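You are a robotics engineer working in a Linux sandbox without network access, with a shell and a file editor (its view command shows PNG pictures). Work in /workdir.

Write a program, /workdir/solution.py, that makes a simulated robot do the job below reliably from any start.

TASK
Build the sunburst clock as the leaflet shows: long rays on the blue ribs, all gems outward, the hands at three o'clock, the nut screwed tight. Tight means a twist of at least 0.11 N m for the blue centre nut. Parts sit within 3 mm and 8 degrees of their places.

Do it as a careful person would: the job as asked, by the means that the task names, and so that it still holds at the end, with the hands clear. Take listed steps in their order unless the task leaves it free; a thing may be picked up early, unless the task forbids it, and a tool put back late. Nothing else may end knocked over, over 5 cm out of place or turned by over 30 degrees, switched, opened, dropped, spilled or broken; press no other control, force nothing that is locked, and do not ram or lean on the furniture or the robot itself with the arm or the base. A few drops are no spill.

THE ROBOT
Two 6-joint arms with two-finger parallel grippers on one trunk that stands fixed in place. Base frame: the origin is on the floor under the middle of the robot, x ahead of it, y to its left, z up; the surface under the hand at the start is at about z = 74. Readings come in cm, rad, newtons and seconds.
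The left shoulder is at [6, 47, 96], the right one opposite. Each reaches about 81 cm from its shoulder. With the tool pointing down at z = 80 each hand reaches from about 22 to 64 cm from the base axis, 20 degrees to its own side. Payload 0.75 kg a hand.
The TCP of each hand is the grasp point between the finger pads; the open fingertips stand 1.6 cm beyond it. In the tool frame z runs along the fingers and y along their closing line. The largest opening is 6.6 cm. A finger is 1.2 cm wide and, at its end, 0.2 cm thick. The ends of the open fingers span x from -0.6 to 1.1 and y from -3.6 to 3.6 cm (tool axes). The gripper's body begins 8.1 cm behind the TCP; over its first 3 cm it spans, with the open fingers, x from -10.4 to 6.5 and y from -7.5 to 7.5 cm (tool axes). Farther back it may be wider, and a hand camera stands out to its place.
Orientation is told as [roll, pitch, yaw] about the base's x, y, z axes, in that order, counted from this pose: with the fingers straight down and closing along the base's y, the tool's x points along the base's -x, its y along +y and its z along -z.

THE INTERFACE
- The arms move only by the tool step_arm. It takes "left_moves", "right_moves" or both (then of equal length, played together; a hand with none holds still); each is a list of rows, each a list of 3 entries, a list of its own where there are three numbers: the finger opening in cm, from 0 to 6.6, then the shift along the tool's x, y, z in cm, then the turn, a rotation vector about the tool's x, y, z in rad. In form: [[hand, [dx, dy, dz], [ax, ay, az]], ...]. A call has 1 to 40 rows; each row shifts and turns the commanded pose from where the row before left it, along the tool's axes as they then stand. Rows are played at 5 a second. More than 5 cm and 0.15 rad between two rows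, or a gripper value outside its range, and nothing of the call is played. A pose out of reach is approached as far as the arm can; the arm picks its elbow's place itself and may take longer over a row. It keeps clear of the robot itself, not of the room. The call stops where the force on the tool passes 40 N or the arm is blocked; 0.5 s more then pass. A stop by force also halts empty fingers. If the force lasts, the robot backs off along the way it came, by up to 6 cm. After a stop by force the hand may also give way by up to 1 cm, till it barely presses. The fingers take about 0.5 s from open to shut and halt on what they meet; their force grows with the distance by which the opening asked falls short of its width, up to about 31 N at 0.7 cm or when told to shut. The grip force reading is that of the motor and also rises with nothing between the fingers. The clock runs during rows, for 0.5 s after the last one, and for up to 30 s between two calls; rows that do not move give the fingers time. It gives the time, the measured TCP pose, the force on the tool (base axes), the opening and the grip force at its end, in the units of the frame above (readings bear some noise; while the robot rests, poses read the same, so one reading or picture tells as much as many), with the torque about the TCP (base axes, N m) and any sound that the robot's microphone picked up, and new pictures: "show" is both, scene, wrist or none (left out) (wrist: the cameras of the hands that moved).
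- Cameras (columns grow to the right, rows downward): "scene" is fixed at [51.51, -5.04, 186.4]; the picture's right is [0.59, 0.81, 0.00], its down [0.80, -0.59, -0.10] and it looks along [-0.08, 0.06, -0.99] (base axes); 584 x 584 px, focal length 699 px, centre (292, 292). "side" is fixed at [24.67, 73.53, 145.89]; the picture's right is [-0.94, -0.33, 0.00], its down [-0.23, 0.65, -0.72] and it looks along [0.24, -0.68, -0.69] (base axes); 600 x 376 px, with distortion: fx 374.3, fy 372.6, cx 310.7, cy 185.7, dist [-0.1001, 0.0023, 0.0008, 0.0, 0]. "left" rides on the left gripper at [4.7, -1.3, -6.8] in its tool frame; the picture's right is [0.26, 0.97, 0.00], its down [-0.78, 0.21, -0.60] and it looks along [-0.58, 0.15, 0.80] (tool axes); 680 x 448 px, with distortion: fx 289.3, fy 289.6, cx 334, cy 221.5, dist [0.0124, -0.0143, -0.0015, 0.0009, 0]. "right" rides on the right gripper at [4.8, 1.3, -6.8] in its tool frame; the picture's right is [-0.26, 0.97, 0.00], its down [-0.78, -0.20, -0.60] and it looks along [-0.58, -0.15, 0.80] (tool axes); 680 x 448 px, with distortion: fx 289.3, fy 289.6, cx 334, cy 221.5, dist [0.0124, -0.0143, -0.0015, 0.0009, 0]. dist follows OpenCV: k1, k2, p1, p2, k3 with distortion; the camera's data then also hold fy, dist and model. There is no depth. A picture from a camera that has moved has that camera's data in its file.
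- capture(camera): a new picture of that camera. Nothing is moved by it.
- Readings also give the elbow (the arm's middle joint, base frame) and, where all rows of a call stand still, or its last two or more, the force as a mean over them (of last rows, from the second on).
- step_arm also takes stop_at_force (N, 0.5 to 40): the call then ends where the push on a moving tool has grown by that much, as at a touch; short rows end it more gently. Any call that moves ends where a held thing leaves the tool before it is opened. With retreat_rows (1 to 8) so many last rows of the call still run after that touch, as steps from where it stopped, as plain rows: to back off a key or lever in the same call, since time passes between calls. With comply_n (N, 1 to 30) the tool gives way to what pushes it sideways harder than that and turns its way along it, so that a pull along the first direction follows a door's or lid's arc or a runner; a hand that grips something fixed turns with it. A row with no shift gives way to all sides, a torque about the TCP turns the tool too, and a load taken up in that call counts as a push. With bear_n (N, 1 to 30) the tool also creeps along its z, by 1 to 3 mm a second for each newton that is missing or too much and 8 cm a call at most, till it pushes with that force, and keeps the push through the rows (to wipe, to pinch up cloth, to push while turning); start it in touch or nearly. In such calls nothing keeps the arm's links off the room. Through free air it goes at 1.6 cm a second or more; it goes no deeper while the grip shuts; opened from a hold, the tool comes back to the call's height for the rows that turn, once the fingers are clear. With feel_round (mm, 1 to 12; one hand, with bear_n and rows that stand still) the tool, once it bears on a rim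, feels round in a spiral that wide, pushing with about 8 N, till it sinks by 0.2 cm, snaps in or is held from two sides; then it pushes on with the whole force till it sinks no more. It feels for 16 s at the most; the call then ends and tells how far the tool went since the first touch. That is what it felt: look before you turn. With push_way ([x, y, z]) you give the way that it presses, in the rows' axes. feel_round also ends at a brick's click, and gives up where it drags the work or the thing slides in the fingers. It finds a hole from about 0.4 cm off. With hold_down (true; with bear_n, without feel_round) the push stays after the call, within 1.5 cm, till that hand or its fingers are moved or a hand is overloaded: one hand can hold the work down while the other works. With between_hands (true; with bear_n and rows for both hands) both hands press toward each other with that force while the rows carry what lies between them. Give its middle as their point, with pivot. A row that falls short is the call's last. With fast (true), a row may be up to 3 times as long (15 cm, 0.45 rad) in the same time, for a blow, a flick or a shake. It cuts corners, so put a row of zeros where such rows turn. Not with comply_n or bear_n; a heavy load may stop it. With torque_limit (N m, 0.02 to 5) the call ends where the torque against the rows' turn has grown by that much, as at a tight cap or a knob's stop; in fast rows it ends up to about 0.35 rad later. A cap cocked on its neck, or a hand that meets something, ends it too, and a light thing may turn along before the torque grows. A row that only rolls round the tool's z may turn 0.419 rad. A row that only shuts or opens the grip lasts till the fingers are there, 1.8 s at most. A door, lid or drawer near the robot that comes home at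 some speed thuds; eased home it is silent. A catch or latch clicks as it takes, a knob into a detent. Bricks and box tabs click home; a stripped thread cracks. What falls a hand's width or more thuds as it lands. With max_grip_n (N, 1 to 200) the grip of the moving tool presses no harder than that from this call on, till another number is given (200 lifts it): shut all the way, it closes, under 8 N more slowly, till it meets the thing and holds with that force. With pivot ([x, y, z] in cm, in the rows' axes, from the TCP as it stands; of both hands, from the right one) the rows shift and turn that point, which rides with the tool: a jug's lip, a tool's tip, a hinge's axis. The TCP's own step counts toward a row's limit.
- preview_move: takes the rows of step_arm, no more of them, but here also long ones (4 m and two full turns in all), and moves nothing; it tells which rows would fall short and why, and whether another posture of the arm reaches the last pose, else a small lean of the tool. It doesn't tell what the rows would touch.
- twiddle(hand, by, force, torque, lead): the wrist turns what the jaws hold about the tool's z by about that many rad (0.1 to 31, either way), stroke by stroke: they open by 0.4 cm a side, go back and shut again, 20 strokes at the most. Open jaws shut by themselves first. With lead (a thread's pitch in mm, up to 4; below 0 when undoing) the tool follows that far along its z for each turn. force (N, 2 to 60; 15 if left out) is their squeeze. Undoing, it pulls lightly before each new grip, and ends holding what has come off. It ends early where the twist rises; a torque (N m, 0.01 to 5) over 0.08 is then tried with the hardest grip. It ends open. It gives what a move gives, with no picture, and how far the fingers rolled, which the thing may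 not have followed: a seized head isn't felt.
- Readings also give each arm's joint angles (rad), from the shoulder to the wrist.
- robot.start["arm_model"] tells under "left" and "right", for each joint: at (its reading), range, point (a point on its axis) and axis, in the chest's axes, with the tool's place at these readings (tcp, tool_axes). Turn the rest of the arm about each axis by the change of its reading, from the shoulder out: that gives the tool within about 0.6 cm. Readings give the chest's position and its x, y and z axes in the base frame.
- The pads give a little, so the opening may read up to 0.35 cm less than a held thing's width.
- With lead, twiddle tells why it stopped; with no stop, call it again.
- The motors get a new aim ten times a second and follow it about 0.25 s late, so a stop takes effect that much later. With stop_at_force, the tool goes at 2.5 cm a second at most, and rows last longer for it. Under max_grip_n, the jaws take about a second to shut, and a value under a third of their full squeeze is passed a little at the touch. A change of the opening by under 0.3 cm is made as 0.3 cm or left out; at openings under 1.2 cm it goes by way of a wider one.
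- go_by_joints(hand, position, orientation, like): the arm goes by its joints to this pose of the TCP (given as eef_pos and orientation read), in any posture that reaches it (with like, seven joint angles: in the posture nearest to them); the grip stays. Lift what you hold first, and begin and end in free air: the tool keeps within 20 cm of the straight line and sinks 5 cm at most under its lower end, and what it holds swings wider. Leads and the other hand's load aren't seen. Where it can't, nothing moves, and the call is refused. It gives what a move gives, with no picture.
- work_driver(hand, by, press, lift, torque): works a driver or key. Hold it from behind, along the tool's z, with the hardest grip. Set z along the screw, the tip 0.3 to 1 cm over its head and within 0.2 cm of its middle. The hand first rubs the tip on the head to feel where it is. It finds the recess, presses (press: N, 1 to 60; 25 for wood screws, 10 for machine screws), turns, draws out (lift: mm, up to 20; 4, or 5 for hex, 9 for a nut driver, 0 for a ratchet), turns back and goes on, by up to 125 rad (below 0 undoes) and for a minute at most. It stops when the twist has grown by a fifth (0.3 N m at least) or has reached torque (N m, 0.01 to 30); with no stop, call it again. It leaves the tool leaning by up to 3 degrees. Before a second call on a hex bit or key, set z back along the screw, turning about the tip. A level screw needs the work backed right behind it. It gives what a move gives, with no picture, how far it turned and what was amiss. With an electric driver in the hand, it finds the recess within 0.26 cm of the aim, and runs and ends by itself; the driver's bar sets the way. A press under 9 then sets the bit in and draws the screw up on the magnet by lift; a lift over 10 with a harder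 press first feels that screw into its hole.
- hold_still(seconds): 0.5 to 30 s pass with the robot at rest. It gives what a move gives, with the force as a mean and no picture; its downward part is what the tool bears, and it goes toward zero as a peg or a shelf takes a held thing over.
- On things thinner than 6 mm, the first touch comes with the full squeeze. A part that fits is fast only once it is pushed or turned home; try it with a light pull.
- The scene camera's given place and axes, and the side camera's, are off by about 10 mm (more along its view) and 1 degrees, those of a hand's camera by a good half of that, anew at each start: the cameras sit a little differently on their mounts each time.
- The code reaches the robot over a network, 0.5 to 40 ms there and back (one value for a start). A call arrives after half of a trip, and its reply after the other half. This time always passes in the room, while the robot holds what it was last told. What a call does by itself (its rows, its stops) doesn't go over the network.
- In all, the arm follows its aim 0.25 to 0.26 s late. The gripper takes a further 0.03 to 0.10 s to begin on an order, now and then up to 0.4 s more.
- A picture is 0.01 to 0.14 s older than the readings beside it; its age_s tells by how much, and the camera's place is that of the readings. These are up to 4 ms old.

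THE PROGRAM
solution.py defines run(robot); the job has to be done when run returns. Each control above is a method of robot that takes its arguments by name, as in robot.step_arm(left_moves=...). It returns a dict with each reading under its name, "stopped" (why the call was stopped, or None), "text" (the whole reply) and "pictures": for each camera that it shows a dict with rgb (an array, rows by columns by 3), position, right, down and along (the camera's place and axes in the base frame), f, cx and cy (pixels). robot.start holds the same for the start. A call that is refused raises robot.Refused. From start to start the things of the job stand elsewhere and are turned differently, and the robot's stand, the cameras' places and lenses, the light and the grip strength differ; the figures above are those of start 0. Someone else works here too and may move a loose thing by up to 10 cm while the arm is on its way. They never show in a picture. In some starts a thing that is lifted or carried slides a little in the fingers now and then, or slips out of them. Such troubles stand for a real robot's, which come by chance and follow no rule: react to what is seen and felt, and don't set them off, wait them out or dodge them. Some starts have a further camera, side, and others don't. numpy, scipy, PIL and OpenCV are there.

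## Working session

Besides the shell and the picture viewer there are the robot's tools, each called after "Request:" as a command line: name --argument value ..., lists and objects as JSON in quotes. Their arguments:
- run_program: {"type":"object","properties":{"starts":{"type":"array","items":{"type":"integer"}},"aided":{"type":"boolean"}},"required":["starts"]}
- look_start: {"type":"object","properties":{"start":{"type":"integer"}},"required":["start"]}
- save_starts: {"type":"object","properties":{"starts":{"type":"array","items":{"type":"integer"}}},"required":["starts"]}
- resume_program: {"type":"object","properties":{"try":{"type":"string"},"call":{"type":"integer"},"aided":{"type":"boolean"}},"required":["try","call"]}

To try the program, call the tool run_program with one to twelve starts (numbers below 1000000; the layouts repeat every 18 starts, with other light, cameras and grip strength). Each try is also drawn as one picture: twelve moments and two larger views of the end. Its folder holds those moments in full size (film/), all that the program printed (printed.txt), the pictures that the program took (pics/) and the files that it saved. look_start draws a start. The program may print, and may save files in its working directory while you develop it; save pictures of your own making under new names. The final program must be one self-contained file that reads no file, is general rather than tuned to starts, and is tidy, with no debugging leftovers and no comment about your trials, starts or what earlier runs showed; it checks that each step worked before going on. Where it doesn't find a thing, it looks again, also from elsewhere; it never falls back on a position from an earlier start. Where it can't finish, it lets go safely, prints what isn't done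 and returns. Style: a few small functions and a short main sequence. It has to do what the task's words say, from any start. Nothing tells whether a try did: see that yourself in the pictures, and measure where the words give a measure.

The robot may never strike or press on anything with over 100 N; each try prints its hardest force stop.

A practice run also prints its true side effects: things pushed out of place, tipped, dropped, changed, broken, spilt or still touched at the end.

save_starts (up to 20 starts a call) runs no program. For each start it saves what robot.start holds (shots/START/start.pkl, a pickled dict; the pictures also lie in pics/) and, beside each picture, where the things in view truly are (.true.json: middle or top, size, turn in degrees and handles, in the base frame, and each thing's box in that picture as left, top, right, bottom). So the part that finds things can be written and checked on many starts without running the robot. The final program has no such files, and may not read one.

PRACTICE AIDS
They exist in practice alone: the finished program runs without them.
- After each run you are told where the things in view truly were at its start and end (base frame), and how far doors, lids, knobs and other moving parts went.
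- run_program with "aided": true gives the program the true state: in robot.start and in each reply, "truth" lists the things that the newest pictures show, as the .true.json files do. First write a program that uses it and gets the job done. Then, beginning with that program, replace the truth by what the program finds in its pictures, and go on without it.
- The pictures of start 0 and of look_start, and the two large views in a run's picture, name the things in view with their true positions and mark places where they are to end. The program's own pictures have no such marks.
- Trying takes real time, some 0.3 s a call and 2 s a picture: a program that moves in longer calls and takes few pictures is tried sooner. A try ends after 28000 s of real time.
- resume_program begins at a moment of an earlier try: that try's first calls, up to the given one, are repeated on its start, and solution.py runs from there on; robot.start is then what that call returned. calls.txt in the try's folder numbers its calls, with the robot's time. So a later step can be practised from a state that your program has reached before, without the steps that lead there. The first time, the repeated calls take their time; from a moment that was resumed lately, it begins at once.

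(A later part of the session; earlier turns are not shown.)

Request:
run_program --starts '[206,207,208,209,210,211]'

```text
start 206: the program ran to its end; ended at 1380 s after 698 calls; force stops 1, the hardest at 40 N; side effects: none; picture: runs/041_start206/film.png
truly, at the start (base frame, cm): long ray middle [49.6, 38.9, 75.8], turned -69.0 degrees; short ray middle [31.1, -32.5, 75.8], turned -43.0 degrees; short ray middle [34.5, -26.5, 75.8], turned -88.0 degrees; long ray middle [53.8, 33.5, 75.8], turned -91.0 degrees; short ray middle [37.1, -20.8, 75.8], turned -68.0 degrees; short ray middle [36.2, -14.9, 75.8], turned -122.0 degrees; long ray middle [53.8, 28.5, 75.8], turned -90.0 degrees; short ray middle [38.4, 43.6, 75.8], turned -87.0 degrees; short ray middle [34.0, 33.9, 75.8], turned 78.0 degrees; long ray middle [54.0, 21.7, 75.8], turned -53.0 degrees; short ray middle [34.5, 28.5, 75.8], turned -92.0 degrees; short ray middle [39.5, 18.6, 75.8], turned 91.0 degrees; clock dial middle [51.0, -22.0, 75.7], turned -84.0 degrees; hour hand middle [54.7, -41.3, 75.0], turned 141.0 degrees; minute hand middle [44.2, -33.5, 75.4], turned -90.0 degrees; blue centre nut middle [45.6, 32.3, 76.1], turned 8.0 degrees
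truly, at the end (base frame, cm): long ray middle [43.6, 12.4, 77.9], turned 0.0 degrees; short ray middle [36.9, -0.6, 77.9], turned 120.0 degrees; short ray middle [50.4, -0.5, 77.9], turned -120.0 degrees; long ray middle [43.7, -5.7, 77.9], turned -180.0 degrees; short ray middle [47.6, -3.4, 77.9], turned -150.0 degrees; short ray middle [39.8, -3.5, 77.9], turned 150.0 degrees; long ray middle [52.7, 3.4, 77.9], turned -90.0 degrees; short ray middle [47.5, 10.2, 77.9], turned -29.0 degrees; short ray middle [39.7, 10.1, 77.9], turned 30.0 degrees; long ray middle [34.6, 3.3, 77.9], turned 90.0 degrees; short ray middle [50.4, 7.4, 77.9], turned -60.0 degrees; short ray middle [36.8, 7.3, 77.9], turned 60.0 degrees; clock dial middle [43.6, 3.3, 79.0], turned -89.0 degrees; hour hand middle [43.7, 2.1, 80.2], turned -178.0 degrees; minute hand middle [45.8, 3.4, 81.1], turned -89.0 degrees; blue centre nut middle [43.6, 3.4, 82.6], turned 133.0 degrees

start 207: the program ran to its end; ended at 1421 s after 720 calls; force stops 0; side effects: none; picture: runs/041_start207/film.png
truly, at the start (base frame, cm): long ray middle [53.6, 34.8, 75.8], turned 59.0 degrees; short ray middle [33.7, -42.8, 75.8], turned 168.0 degrees; short ray middle [39.6, -36.4, 75.8], turned -88.0 degrees; long ray middle [58.8, 23.5, 75.8], turned -91.0 degrees; short ray middle [39.6, -31.5, 75.8], turned -89.0 degrees; short ray middle [40.9, -23.8, 75.8], turned 150.0 degrees; long ray middle [58.8, 18.5, 75.8], turned -90.0 degrees; short ray middle [40.1, 34.8, 75.8], turned -137.0 degrees; short ray middle [43.3, 28.5, 75.8], turned 102.0 degrees; long ray middle [51.3, 10.8, 75.8], turned -40.0 degrees; short ray middle [39.5, 18.5, 75.8], turned -92.0 degrees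; short ray middle [42.1, 9.0, 75.8], turned -180.0 degrees; clock dial middle [53.4, -31.3, 75.7], turned 30.0 degrees; hour hand middle [59.3, -47.0, 75.4], turned -80.0 degrees; minute hand middle [49.2, -43.5, 75.4], turned -90.0 degrees; blue centre nut middle [48.5, 20.5, 76.1], turned -90.0 degrees
truly, at the end (base frame, cm): long ray middle [39.5, -6.5, 77.9], turned 90.0 degrees; short ray middle [44.8, -13.2, 77.9], turned 150.0 degrees; short ray middle [52.6, -13.2, 77.9], turned -149.0 degrees; long ray middle [48.7, -15.5, 77.9], turned -179.0 degrees; short ray middle [55.5, -10.3, 77.9], turned -119.0 degrees; short ray middle [41.8, -10.4, 77.9], turned 120.0 degrees; long ray middle [57.7, -6.3, 77.9], turned -89.0 degrees; short ray middle [44.6, 0.3, 77.9], turned 30.0 degrees; short ray middle [41.7, -2.6, 77.9], turned 61.0 degrees; long ray middle [48.5, 2.7, 77.9], turned 1.0 degrees; short ray middle [52.4, 0.4, 77.9], turned -29.0 degrees; short ray middle [55.4, -2.4, 77.9], turned -59.0 degrees; clock dial middle [48.6, -6.4, 79.0], turned -89.0 degrees; hour hand middle [48.6, -7.7, 80.2], turned 178.0 degrees; minute hand middle [50.7, -6.5, 81.1], turned -91.0 degrees; blue centre nut middle [48.6, -6.4, 82.6], turned -148.0 degrees

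start 208: the program ran to its end; ended at 1498 s after 752 calls; force stops 0; side effects: none; picture: runs/041_start208/film.png
truly, at the start (base frame, cm): long ray middle [47.6, 34.4, 75.8], turned -131.0 degrees; short ray middle [35.1, -42.2, 75.8], turned 86.0 degrees; short ray middle [29.0, -36.9, 75.8], turned 113.0 degrees; long ray middle [53.8, 23.5, 75.8], turned -91.0 degrees; short ray middle [29.7, -31.3, 75.8], turned -116.0 degrees; short ray middle [30.2, -23.1, 75.8], turned -91.0 degrees; long ray middle [53.8, 18.5, 75.8], turned -90.0 degrees; short ray middle [34.6, 36.8, 75.8], turned 109.0 degrees; short ray middle [28.3, 28.9, 75.8], turned 173.0 degrees; long ray middle [44.6, 10.8, 75.8], turned 7.0 degrees; short ray middle [30.8, 20.2, 75.8], turned 101.0 degrees; short ray middle [35.2, 10.7, 75.8], turned 70.0 degrees; clock dial middle [46.9, -32.1, 75.7], turned 3.0 degrees; hour hand middle [50.9, -49.3, 75.4], turned -118.0 degrees; minute hand middle [44.2, -43.5, 75.4], turned -90.0 degrees; blue centre nut middle [43.0, 21.9, 76.1], turned -35.0 degrees
truly, at the end (base frame, cm): long ray middle [52.7, -6.3, 77.9], turned -90.0 degrees; short ray middle [47.6, -13.1, 77.9], turned -149.0 degrees; short ray middle [36.8, -10.3, 77.9], turned 120.0 degrees; long ray middle [43.6, 2.7, 77.9], turned 0.0 degrees; short ray middle [39.7, -13.2, 77.9], turned 150.0 degrees; short ray middle [50.4, -10.3, 77.9], turned -120.0 degrees; long ray middle [43.6, -15.4, 77.9], turned 179.0 degrees; short ray middle [36.8, -2.4, 77.9], turned 60.0 degrees; short ray middle [39.7, 0.4, 77.9], turned 30.0 degrees; long ray middle [34.6, -6.4, 77.9], turned 90.0 degrees; short ray middle [50.4, -2.4, 77.9], turned -60.0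 degrees; short ray middle [47.5, 0.4, 77.9], turned -30.0 degrees; clock dial middle [43.6, -6.4, 79.0], turned -90.0 degrees; hour hand middle [43.6, -7.6, 80.2], turned 178.0 degrees; minute hand middle [45.8, -6.4, 81.1], turned -91.0 degrees; blue centre nut middle [43.6, -6.4, 82.6], turned 63.0 degrees

start 209: the program ran to its end; ended at 1349 s after 704 calls; force stops 0; side effects: none; picture: runs/041_start209/film.png
truly, at the start (base frame, cm): long ray middle [50.2, 43.5, 75.8], turned -161.0 degrees; short ray middle [32.8, -34.2, 75.8], turned 59.0 degrees; short ray middle [39.3, -26.1, 75.8], turned 85.0 degrees; long ray middle [49.4, 33.4, 75.8], turned 104.0 degrees; short ray middle [39.5, -21.5, 75.8], turned -89.0 degrees; short ray middle [39.2, -10.7, 75.8], turned 67.0 degrees; long ray middle [58.8, 28.5, 75.8], turned -90.0 degrees; short ray middle [33.2, 37.2, 75.8], turned 95.0 degrees; short ray middle [39.5, 33.5, 75.8], turned -91.0 degrees; long ray middle [58.8, 23.5, 75.8], turned -89.0 degrees; short ray middle [39.5, 28.5, 75.8], turned -92.0 degrees; short ray middle [44.2, 18.7, 75.8], turned -140.0 degrees; clock dial middle [55.4, -22.9, 75.7], turned 6.0 degrees; hour hand middle [61.6, -33.3, 75.4], turned -111.0 degrees; minute hand middle [49.2, -33.5, 75.4], turned -90.0 degrees; blue centre nut middle [45.9, 26.4, 76.1], turned 75.0 degrees
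truly, at the end (base frame, cm): long ray middle [48.4, 12.6, 77.9], turned 0.0 degrees; short ray middle [55.4, -0.4, 77.9], turned -119.0 degrees; short ray middle [41.8, -0.6, 77.9], turned 121.0 degrees; long ray middle [57.6, 3.6, 77.9], turned -89.0 degrees; short ray middle [44.7, -3.4, 77.9], turned 150.0 degrees; short ray middle [52.6, -3.3, 77.9], turned -149.0 degrees; long ray middle [48.7, -5.6, 77.9], turned -179.0 degrees; short ray middle [52.4, 10.3, 77.9], turned -29.0 degrees; short ray middle [44.5, 10.2, 77.9], turned 31.0 degrees; long ray middle [39.5, 3.3, 77.9], turned 91.0 degrees; short ray middle [55.3, 7.5, 77.9], turned -59.0 degrees; short ray middle [41.7, 7.3, 77.9], turned 61.0 degrees; clock dial middle [48.6, 3.5, 79.0], turned -89.0 degrees; hour hand middle [48.6, 2.2, 80.2], turned -177.0 degrees; minute hand middle [50.7, 3.4, 81.1], turned -91.0 degrees; blue centre nut middle [48.6, 3.4, 82.6], turned 39.0 degrees

start 210: the program ran to its end; ended at 1264 s after 668 calls; force stops 0; side effects: none; picture: runs/041_start210/film.png
truly, at the start (base frame, cm): long ray middle [53.2, 40.3, 75.8], turned 157.0 degrees; short ray middle [32.5, -31.3, 75.8], turned -120.0 degrees; short ray middle [33.9, -25.6, 75.8], turned -75.0 degrees; long ray middle [56.2, 32.8, 75.8], turned -84.0 degrees; short ray middle [32.3, -21.5, 75.8], turned -90.0 degrees; short ray middle [40.9, -15.7, 75.8], turned -25.0 degrees; long ray middle [58.8, 28.5, 75.8], turned -90.0 degrees; short ray middle [40.4, 48.3, 75.5], turned 141.0 degrees; short ray middle [41.3, 34.0, 75.8], turned 72.0 degrees; long ray middle [57.5, 21.6, 75.8], turned -27.0 degrees; short ray middle [37.2, 27.8, 75.8], turned -67.0 degrees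; short ray middle [39.6, 23.5, 75.8], turned -90.0 degrees; clock dial middle [52.8, -22.0, 75.7], turned -7.0 degrees; hour hand middle [56.6, -39.3, 75.4], turned 145.0 degrees; minute hand middle [49.2, -33.5, 75.4], turned -90.0 degrees; blue centre nut middle [44.9, 28.1, 76.1], turned -131.0 degrees
truly, at the end (base frame, cm): long ray middle [48.3, 12.7, 77.9], turned 1.0 degrees; short ray middle [44.7, -3.3, 77.9], turned 151.0 degrees; short ray middle [55.4, -0.2, 77.9], turned -119.0 degrees; long ray middle [48.7, -5.5, 77.9], turned -179.0 degrees; short ray middle [52.6, -3.1, 77.9], turned -149.0 degrees; short ray middle [41.8, -0.5, 77.9], turned 121.0 degrees; long ray middle [57.6, 3.8, 77.9], turned -88.0 degrees; short ray middle [44.4, 10.3, 77.9], turned 31.0 degrees; short ray middle [55.2, 7.6, 77.9], turned -59.0 degrees; long ray middle [39.4, 3.4, 77.9], turned 91.0 degrees; short ray middle [52.3, 10.4, 77.9], turned -29.0 degrees; short ray middle [41.6, 7.3, 77.9], turned 61.0 degrees; clock dial middle [48.5, 3.6, 79.0], turned -89.0 degrees; hour hand middle [48.4, 2.3, 80.2], turned 176.0 degrees; minute hand middle [50.6, 3.5, 81.1], turned -91.0 degrees; blue centre nut middle [48.5, 3.5, 82.6], turned 156.0 degrees

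start 211: the program ran to its end; ended at 1702 s after 809 calls; force stops 1, the hardest at 40 N; side effects: none; picture: runs/041_start211/film.png
truly, at the start (base frame, cm): long ray middle [55.8, 35.1, 75.8], turned -51.0 degrees; short ray middle [26.8, -40.4, 74.8], turned 180.0 degrees; short ray middle [34.7, -35.6, 75.8], turned 123.0 degrees; long ray middle [53.8, 23.5, 75.8], turned -91.0 degrees; short ray middle [28.4, -28.8, 75.8], turned -177.0 degrees; short ray middle [34.6, -26.5, 75.8], turned -92.0 degrees; long ray middle [53.8, 18.5, 75.8], turned -90.0 degrees; short ray middle [33.9, 31.4, 75.8], turned -25.0 degrees; short ray middle [34.5, 23.5, 75.8], turned -91.0 degrees; long ray middle [57.9, 10.4, 75.8], turned 13.0 degrees; short ray middle [34.5, 18.5, 75.8], turned -92.0 degrees; short ray middle [40.1, 8.9, 75.8], turned -28.0 degrees; clock dial middle [50.7, -29.7, 75.7], turned 104.0 degrees; hour hand middle [48.6, -48.3, 75.4], turned -61.0 degrees; minute hand middle [44.2, -43.5, 75.4], turned -90.0 degrees; blue centre nut middle [42.4, 20.8, 76.1], turned 44.0 degrees
truly, at the end (base frame, cm): long ray middle [52.7, -6.3, 77.9], turned -90.0 degrees; short ray middle [39.8, -13.3, 77.9], turned 151.0 degrees; short ray middle [36.9, -10.5, 77.9], turned 121.0 degrees; long ray middle [43.8, -15.5, 77.9], turned -179.0 degrees; short ray middle [50.5, -10.2, 77.9], turned -119.0 degrees; short ray middle [47.7, -13.2, 77.9], turned -149.0 degrees; long ray middle [43.5, 2.6, 77.9], turned 1.0 degrees; short ray middle [39.6, 0.3, 77.9], turned 31.0 degrees; short ray middle [47.4, 0.4, 77.9], turned -29.0 degrees; long ray middle [34.5, -6.6, 77.9], turned 91.0 degrees; short ray middle [36.8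, -2.6, 77.9], turned 61.0 degrees; short ray middle [50.4, -2.4, 77.9], turned -60.0 degrees; clock dial middle [43.6, -6.4, 79.0], turned -88.0 degrees; hour hand middle [43.6, -7.7, 80.2], turned 179.0 degrees; minute hand middle [45.7, -6.5, 81.1], turned -91.0 degrees; blue centre nut middle [43.6, -6.4, 82.6], turned -146.0 degrees
```

```bash
cd /workdir; for d in runs/041_start*; do echo "== $d"; cat $d/printed.txt | head -5; done; md5sum solution.py
```

```text
== runs/041_start206
== runs/041_start207
== runs/041_start208
== runs/041_start209
== runs/041_start210
== runs/041_start211
d21e0fe26442e47be0343c4dde35b761  solution.py
```

View /workdir/runs/041_start211/film.png

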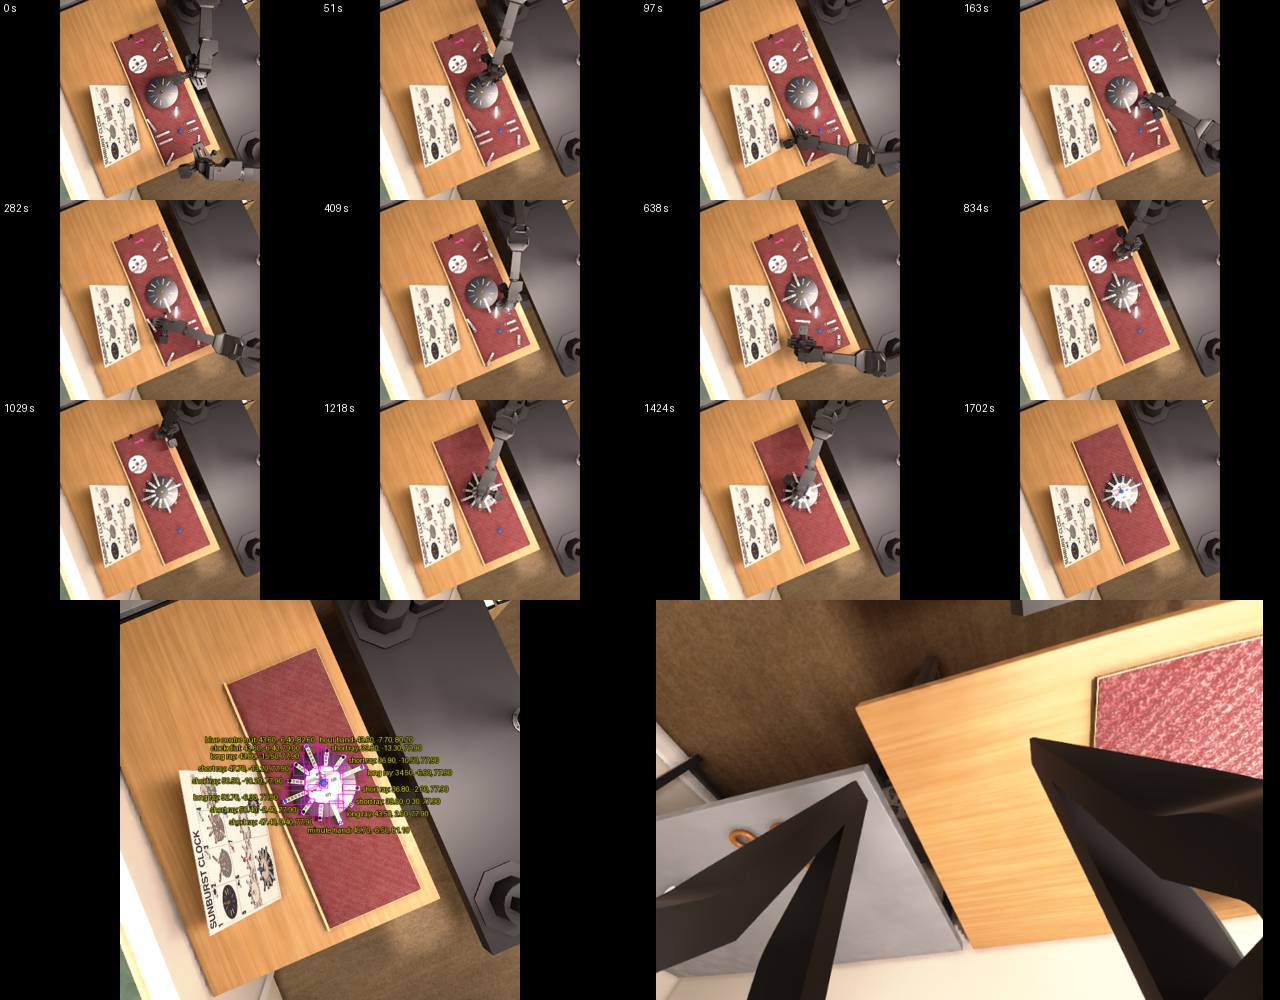

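Request:
run_program --starts '[212,213,214,215,216,217]'

```text
start 212: the program ran to its end; ended at 2804 s after 1113 calls; force stops 0; side effects: none; picture: runs/042_start212/film.png
truly, at the start (base frame, cm): long ray middle [56.3, 33.2, 75.5], turned -123.0 degrees; short ray middle [45.9, -47.7, 75.8], turned -143.0 degrees; short ray middle [44.5, -41.5, 75.8], turned -88.0 degrees; long ray middle [61.3, 20.6, 75.8], turned -99.0 degrees; short ray middle [46.3, -34.4, 75.8], turned 88.0 degrees; short ray middle [36.9, -22.7, 75.6], turned -70.0 degrees; long ray middle [63.8, 13.5, 75.8], turned -90.0 degrees; short ray middle [43.9, 26.1, 75.8], turned -146.0 degrees; short ray middle [44.5, 18.5, 75.8], turned -91.0 degrees; long ray middle [63.8, 8.5, 75.8], turned -89.0 degrees; short ray middle [44.5, 13.5, 75.8], turned -92.0 degrees; short ray middle [37.0, 6.6, 75.7], turned 135.0 degrees; clock dial middle [60.8, -35.0, 75.7], turned 38.0 degrees; hour hand middle [63.3, -48.5, 75.4], turned -90.0 degrees; minute hand middle [54.2, -48.5, 75.4], turned -90.0 degrees; blue centre nut middle [51.4, 17.1, 76.1], turned 54.0 degrees
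truly, at the end (base frame, cm): long ray middle [44.5, -11.4, 77.9], turned 90.0 degrees; short ray middle [46.8, -15.4, 77.9], turned 120.0 degrees; short ray middle [57.6, -18.2, 77.9], turned -150.0 degrees; long ray middle [53.6, -20.5, 77.9], turned -180.0 degrees; short ray middle [49.7, -18.2, 77.9], turned 150.0 degrees; short ray middle [60.4, -15.3, 77.9], turned -120.0 degrees; long ray middle [53.5, -2.3, 77.9], turned 0.0 degrees; short ray middle [49.6, -4.6, 77.9], turned 30.0 degrees; short ray middle [57.5, -4.6, 77.9], turned -30.0 degrees; long ray middle [62.7, -11.4, 77.9], turned -90.0 degrees; short ray middle [60.4, -7.5, 77.9], turned -60.0 degrees; short ray middle [46.8, -7.5, 77.9], turned 60.0 degrees; clock dial middle [53.6, -11.4, 79.0], turned -89.0 degrees; hour hand middle [54.1, -12.6, 80.5], turned -141.0 degrees; minute hand middle [54.2, -48.5, 75.4], turned -90.0 degrees; blue centre nut middle [51.4, 17.1, 76.1], turned 54.0 degrees
Stopped because a step fails again and again. Not done: fit the short ray, fit the dial, fit the hour hand, fit the minute hand, fit the nut, tighten the nut

start 213: the program ran to its end; ended at 2240 s after 917 calls; force stops 0; side effects: none; picture: runs/042_start213/film.png
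truly, at the start (base frame, cm): long ray middle [50.9, 26.8, 75.8], turned -177.0 degrees; short ray middle [29.4, -53.3, 75.8], turned 68.0 degrees; short ray middle [37.4, -46.9, 75.8], turned 7.0 degrees; long ray middle [56.3, 17.2, 75.8], turned 157.0 degrees; short ray middle [27.0, -42.7, 75.6], turned 154.0 degrees; short ray middle [38.1, -32.7, 75.8], turned -106.0 degrees; long ray middle [53.8, 8.5, 75.8], turned -90.0 degrees; short ray middle [32.6, 26.0, 75.8], turned 119.0 degrees; short ray middle [30.0, 13.9, 75.8], turned 51.0 degrees; long ray middle [44.5, 2.1, 75.8], turned -25.0 degrees; short ray middle [34.5, 8.5, 75.8], turned -92.0 degrees; short ray middle [37.4, 0.2, 75.8], turned 127.0 degrees; clock dial middle [50.9, -36.9, 75.7], turned 173.0 degrees; hour hand middle [53.7, -60.1, 75.4], turned -123.0 degrees; minute hand middle [44.2, -53.5, 75.4], turned -90.0 degrees; blue centre nut middle [41.3, 19.1, 76.1], turned 25.0 degrees
truly, at the end (base frame, cm): long ray middle [52.7, -16.5, 77.9], turned -90.0 degrees; short ray middle [47.5, -9.7, 77.9], turned -29.0 degrees; short ray middle [47.5, -23.3, 77.9], turned -150.0 degrees; long ray middle [43.6, -7.4, 77.9], turned 0.0 degrees; short ray middle [39.7, -23.3, 77.9], turned 150.0 degrees; short ray middle [36.8, -20.4, 77.9], turned 120.0 degrees; long ray middle [43.6, -25.6, 77.9], turned 180.0 degrees; short ray middle [39.7, -9.7, 77.9], turned 30.0 degrees; short ray middle [36.8, -12.6, 77.9], turned 60.0 degrees; long ray middle [34.5, -16.5, 77.9], turned 90.0 degrees; short ray middle [50.4, -20.4, 77.9], turned -120.0 degrees; short ray middle [50.4, -12.6, 77.9], turned -60.0 degrees; clock dial middle [43.6, -16.5, 79.0], turned -91.0 degrees; hour hand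 middle [44.0, -17.6, 81.1], turned -167.0 degrees; minute hand middle [44.2, -53.5, 75.4], turned -90.0 degrees; blue centre nut middle [41.3, 19.1, 76.1], turned 25.0 degrees
Stopped because a step fails again and again. Not done: fit the hour hand, fit the minute hand, fit the nut, tighten the nut

start 214: the program ran to its end; ended at 1814 s after 899 calls; force stops 0; side effects: none; picture: runs/042_start214/film.png
truly, at the start (base frame, cm): long ray middle [52.1, 36.1, 75.8], turned 111.0 degrees; short ray middle [38.2, -39.2, 75.8], turned -7.0 degrees; short ray middle [34.9, -27.9, 75.8], turned -53.0 degrees; long ray middle [58.8, 28.5, 75.8], turned -91.0 degrees; short ray middle [43.5, -25.5, 75.8], turned -106.0 degrees; short ray middle [39.7, -17.3, 75.8], turned -97.0 degrees; long ray middle [58.8, 23.5, 75.8], turned -90.0 degrees; short ray middle [36.6, 40.7, 75.8], turned -8.0 degrees; short ray middle [39.5, 28.5, 75.8], turned -91.0 degrees; long ray middle [58.8, 18.5, 75.8], turned -89.0 degrees; short ray middle [35.2, 23.8, 75.8], turned 115.0 degrees; short ray middle [32.0, 18.8, 75.7], turned -77.0 degrees; clock dial middle [56.0, -27.0, 75.7], turned -84.0 degrees; hour hand middle [58.0, -45.1, 75.4], turned -161.0 degrees; minute hand middle [49.2, -38.5, 75.4], turned -90.0 degrees; blue centre nut middle [45.8, 26.1, 76.1], turned -90.0 degrees
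truly, at the end (base frame, cm): long ray middle [48.3, 7.6, 77.9], turned 2.0 degrees; short ray middle [52.6, -8.2, 77.9], turned -149.0 degrees; short ray middle [41.8, -5.6, 77.9], turned 121.0 degrees; long ray middle [39.4, -1.7, 77.9], turned 91.0 degrees; short ray middle [44.7, -8.4, 77.9], turned 151.0 degrees; short ray middle [55.2, 2.6, 77.9], turned -59.0 degrees; long ray middle [48.7, -10.6, 77.9], turned -179.0 degrees; short ray middle [55.4, -5.2, 77.9], turned -119.0 degrees; short ray middle [44.4, 5.2, 77.9], turned 31.0 degrees; long ray middle [57.6, -1.3, 77.9], turned -89.0 degrees; short ray middle [41.6, 2.3, 77.9], turned 61.0 degrees; short ray middle [52.3, 5.4, 77.9], turned -29.0 degrees; clock dial middle [48.5, -1.5, 79.0], turned -90.0 degrees; hour hand middle [48.5, -2.7, 80.2], turned 178.0 degrees; minute hand middle [50.6, -1.6, 81.1], turned -92.0 degrees; blue centre nut middle [48.5, -1.5, 82.6], turned -145.0 degrees

start 215: the program ran to its end; ended at 1269 s after 672 calls; force stops 0; side effects: none; picture: runs/042_start215/film.png
truly, at the start (base frame, cm): long ray middle [50.7, 40.0, 75.8], turned -33.0 degrees; short ray middle [29.6, -38.1, 75.8], turned 142.0 degrees; short ray middle [34.5, -31.5, 75.8], turned -88.0 degrees; long ray middle [53.8, 28.5, 75.8], turned -91.0 degrees; short ray middle [37.9, -22.9, 75.8], turned 42.0 degrees; short ray middle [29.1, -19.9, 75.8], turned -144.0 degrees; long ray middle [53.8, 23.5, 75.8], turned -90.0 degrees; short ray middle [31.3, 40.7, 75.8], turned 155.0 degrees; short ray middle [28.4, 30.7, 75.8], turned -28.0 degrees; long ray middle [53.7, 16.2, 75.8], turned -1.0 degrees; short ray middle [38.1, 26.7, 75.8], turned -41.0 degrees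; short ray middle [39.9, 18.6, 75.8], turned 88.0 degrees; clock dial middle [53.2, -24.7, 75.7], turned -169.0 degrees; hour hand middle [51.3, -45.5, 75.4], turned -169.0 degrees; minute hand middle [44.2, -38.5, 75.4], turned -90.0 degrees; blue centre nut middle [44.3, 30.4, 76.1], turned 147.0 degrees
truly, at the end (base frame, cm): long ray middle [43.7, 7.8, 77.9], turned 0.0 degrees; short ray middle [39.8, -8.1, 77.9], turned 150.0 degrees; short ray middle [50.5, -5.3, 77.9], turned -120.0 degrees; long ray middle [52.8, -1.3, 77.9], turned -90.0 degrees; short ray middle [36.9, -5.3, 77.9], turned 120.0 degrees; short ray middle [47.6, -8.1, 77.9], turned -150.0 degrees; long ray middle [34.6, -1.3, 77.9], turned 90.0 degrees; short ray middle [39.8, 5.4, 77.9], turned 30.0 degrees; short ray middle [36.9, 2.6, 77.9], turned 60.0 degrees; long ray middle [43.7, -10.4, 77.9], turned -180.0 degrees; short ray middle [47.6, 5.5, 77.9], turned -30.0 degrees; short ray middle [50.5, 2.6, 77.9], turned -60.0 degrees; clock dial middle [43.7, -1.3, 79.0], turned -90.0 degrees; hour hand middle [43.6, -2.6, 80.2], turned 178.0 degrees; minute hand middle [45.8, -1.4, 81.1], turned -92.0 degrees; blue centre nut middle [43.7, -1.3, 82.6], turned 48.0 degrees

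start 216: the program ran to its end; ended at 1379 s after 699 calls; force stops 0; side effects: none; picture: runs/042_start216/film.png
truly, at the start (base frame, cm): long ray middle [46.2, 37.0, 75.8], turned -25.0 degrees; short ray middle [38.8, -34.0, 75.8], turned -179.0 degrees; short ray middle [28.7, -31.2, 75.8], turned -2.0 degrees; long ray middle [53.8, 28.5, 75.8], turned -91.0 degrees; short ray middle [33.3, -23.9, 75.8], turned -99.0 degrees; short ray middle [31.1, -18.0, 75.8], turned -92.0 degrees; long ray middle [53.8, 23.5, 75.8], turned -90.0 degrees; short ray middle [37.3, 40.6, 75.8], turned 51.0 degrees; short ray middle [36.4, 27.1, 75.8], turned -44.0 degrees; long ray middle [46.6, 14.0, 75.8], turned 76.0 degrees; short ray middle [27.7, 25.0, 75.8], turned -180.0 degrees; short ray middle [31.1, 21.5, 75.8], turned 2.0 degrees; clock dial middle [52.3, -27.2, 75.7], turned -84.0 degrees; hour hand middle [46.1, -43.3, 75.4], turned 123.0 degrees; minute hand middle [44.2, -38.5, 75.4], turned -90.0 degrees; blue centre nut middle [43.5, 25.5, 76.1], turned -90.0 degrees
truly, at the end (base frame, cm): long ray middle [43.5, 7.7, 77.9], turned 1.0 degrees; short ray middle [39.8, -8.2, 77.9], turned 151.0 degrees; short ray middle [50.5, -5.2, 77.9], turned -119.0 degrees; long ray middle [52.7, -1.3, 77.9], turned -90.0 degrees; short ray middle [47.7, -8.1, 77.9], turned -149.0 degrees; short ray middle [36.9, -5.4, 77.9], turned 121.0 degrees; long ray middle [43.8, -10.5, 77.9], turned -179.0 degrees; short ray middle [36.8, 2.4, 77.9], turned 61.0 degrees; short ray middle [47.5, 5.5, 77.9], turned -29.0 degrees; long ray middle [34.6, -1.5, 77.9], turned 91.0 degrees; short ray middle [39.6, 5.4, 77.9], turned 31.0 degrees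; short ray middle [50.4, 2.6, 77.9], turned -59.0 degrees; clock dial middle [43.6, -1.4, 79.0], turned -89.0 degrees; hour hand middle [43.6, -2.7, 80.2], turned 180.0 degrees; minute hand middle [45.8, -1.4, 81.1], turned -90.0 degrees; blue centre nut middle [43.6, -1.4, 82.6], turned -157.0 degrees

start 217: the program ran to its end; ended at 1492 s after 730 calls; force stops 0; side effects: none; picture: runs/042_start217/film.png
truly, at the start (base frame, cm): long ray middle [55.4, 30.2, 75.8], turned 116.0 degrees; short ray middle [35.1, -49.5, 75.8], turned -121.0 degrees; short ray middle [41.9, -42.6, 75.8], turned 122.0 degrees; long ray middle [58.8, 18.5, 75.8], turned -91.0 degrees; short ray middle [39.5, -36.5, 75.8], turned -89.0 degrees; short ray middle [34.6, -26.9, 75.8], turned -172.0 degrees; long ray middle [61.5, 9.5, 75.8], turned -169.0 degrees; short ray middle [42.4, 23.5, 75.8], turned -92.0 degrees; short ray middle [39.5, 18.5, 75.8], turned -91.0 degrees; long ray middle [52.8, 4.2, 75.8], turned 82.0 degrees; short ray middle [46.9, 12.5, 75.8], turned 107.0 degrees; short ray middle [31.4, 4.2, 75.5], turned -149.0 degrees; clock dial middle [53.8, -31.1, 75.7], turned -102.0 degrees; hour hand middle [58.0, -52.7, 75.4], turned -17.0 degrees; minute hand middle [49.2, -48.5, 75.4], turned -90.0 degrees; blue centre nut middle [48.4, 19.4, 76.1], turned -172.0 degrees
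truly, at the end (base frame, cm): long ray middle [39.5, -11.5, 77.9], turned 90.0 degrees; short ray middle [52.5, -18.3, 77.9], turned -150.0 degrees; short ray middle [55.4, -15.4, 77.9], turned -120.0 degrees; long ray middle [48.6, -20.6, 77.9], turned 180.0 degrees; short ray middle [41.8, -15.4, 77.9], turned 120.0 degrees; short ray middle [55.4, -7.5, 77.9], turned -60.0 degrees; long ray middle [57.7, -11.5, 77.9], turned -90.0 degrees; short ray middle [44.7, -4.7, 77.9], turned 30.0 degrees; short ray middle [41.8, -7.6, 77.9], turned 60.0 degrees; long ray middle [48.6, -2.4, 77.9], turned 0.0 degrees; short ray middle [52.5, -4.7, 77.9], turned -30.0 degrees; short ray middle [44.7, -18.3, 77.9], turned 150.0 degrees; clock dial middle [48.6, -11.5, 79.0], turned -90.0 degrees; hour hand middle [48.6, -12.7, 80.2], turned 179.0 degrees; minute hand middle [50.8, -11.6, 81.1], turned -93.0 degrees; blue centre nut middle [48.6, -11.5, 82.6], turned 51.0 degrees
```

```bash
cd /workdir; ls src; wc -l src/*; cat /tmp/seq.py; cat /tmp/mo.py; ls runs/042_start212 | head; ls runs/042_start212/pics | wc -l; nproc
```

```text
a_geom.py
b_vision.py
c_arm.py
d_job.py
main.py
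z_shim.py
   191 src/a_geom.py
   147 src/b_vision.py
   258 src/c_arm.py
   694 src/d_job.py
  1290 src/main.py
   100 src/z_shim.py
  2680 total
import sys,re,glob,json,os,cv2,numpy as np
run,t0,t1=sys.argv[1],float(sys.argv[2]),float(sys.argv[3])
L=[l.split() for l in open(f'/workdir/runs/{run}/calls.txt') if re.match(r'\d+ ',l)]
caps=[(int(l[0]),float(l[1])) for l in L if l[3]=='capture']
P=[p for p in sorted(glob.glob(f"/workdir/runs/{run}/pics/*.png"),key=lambda p:int(os.path.basename(p).split("_")[0])) if not os.path.basename(p).startswith('000')]
print(len(caps),len(P))
for (n,t),p in zip(caps,P):
    if t0<=t<=t1:
        j=p[:-4]+'.json'; d=json.load(open(j)) if os.path.exists(j) else {}
        print(n,t,os.path.basename(p),np.round(d.get('position',[]),1))
import sys,cv2,glob,numpy as np
run=sys.argv[1]; out=[]
for n in sys.argv[2:]:
    p=glob.glob(f'/workdir/runs/{run}/pics/{n}_*.png')[0]; im=cv2.imread(p); h=300; im=cv2.resize(im,(int(im.shape[1]*h/im.shape[0]),h),interpolation=cv2.INTER_AREA)
    c=np.zeros((h,456,3),np.uint8); c[:,:im.shape[1]]=im[:,:456]; cv2.putText(c,n,(4,18),0,0.6,(0,255,255),2); out.append(c)
while len(out)%4: out.append(0*out[0])
cv2.imwrite('/tmp/mo.png',np.vstack([np.hstack(out[i:i+4]) for i in range(0,len(out),4)]))
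calls.txt
film
film.png
pics
printed.txt
solution.py
660
2
```

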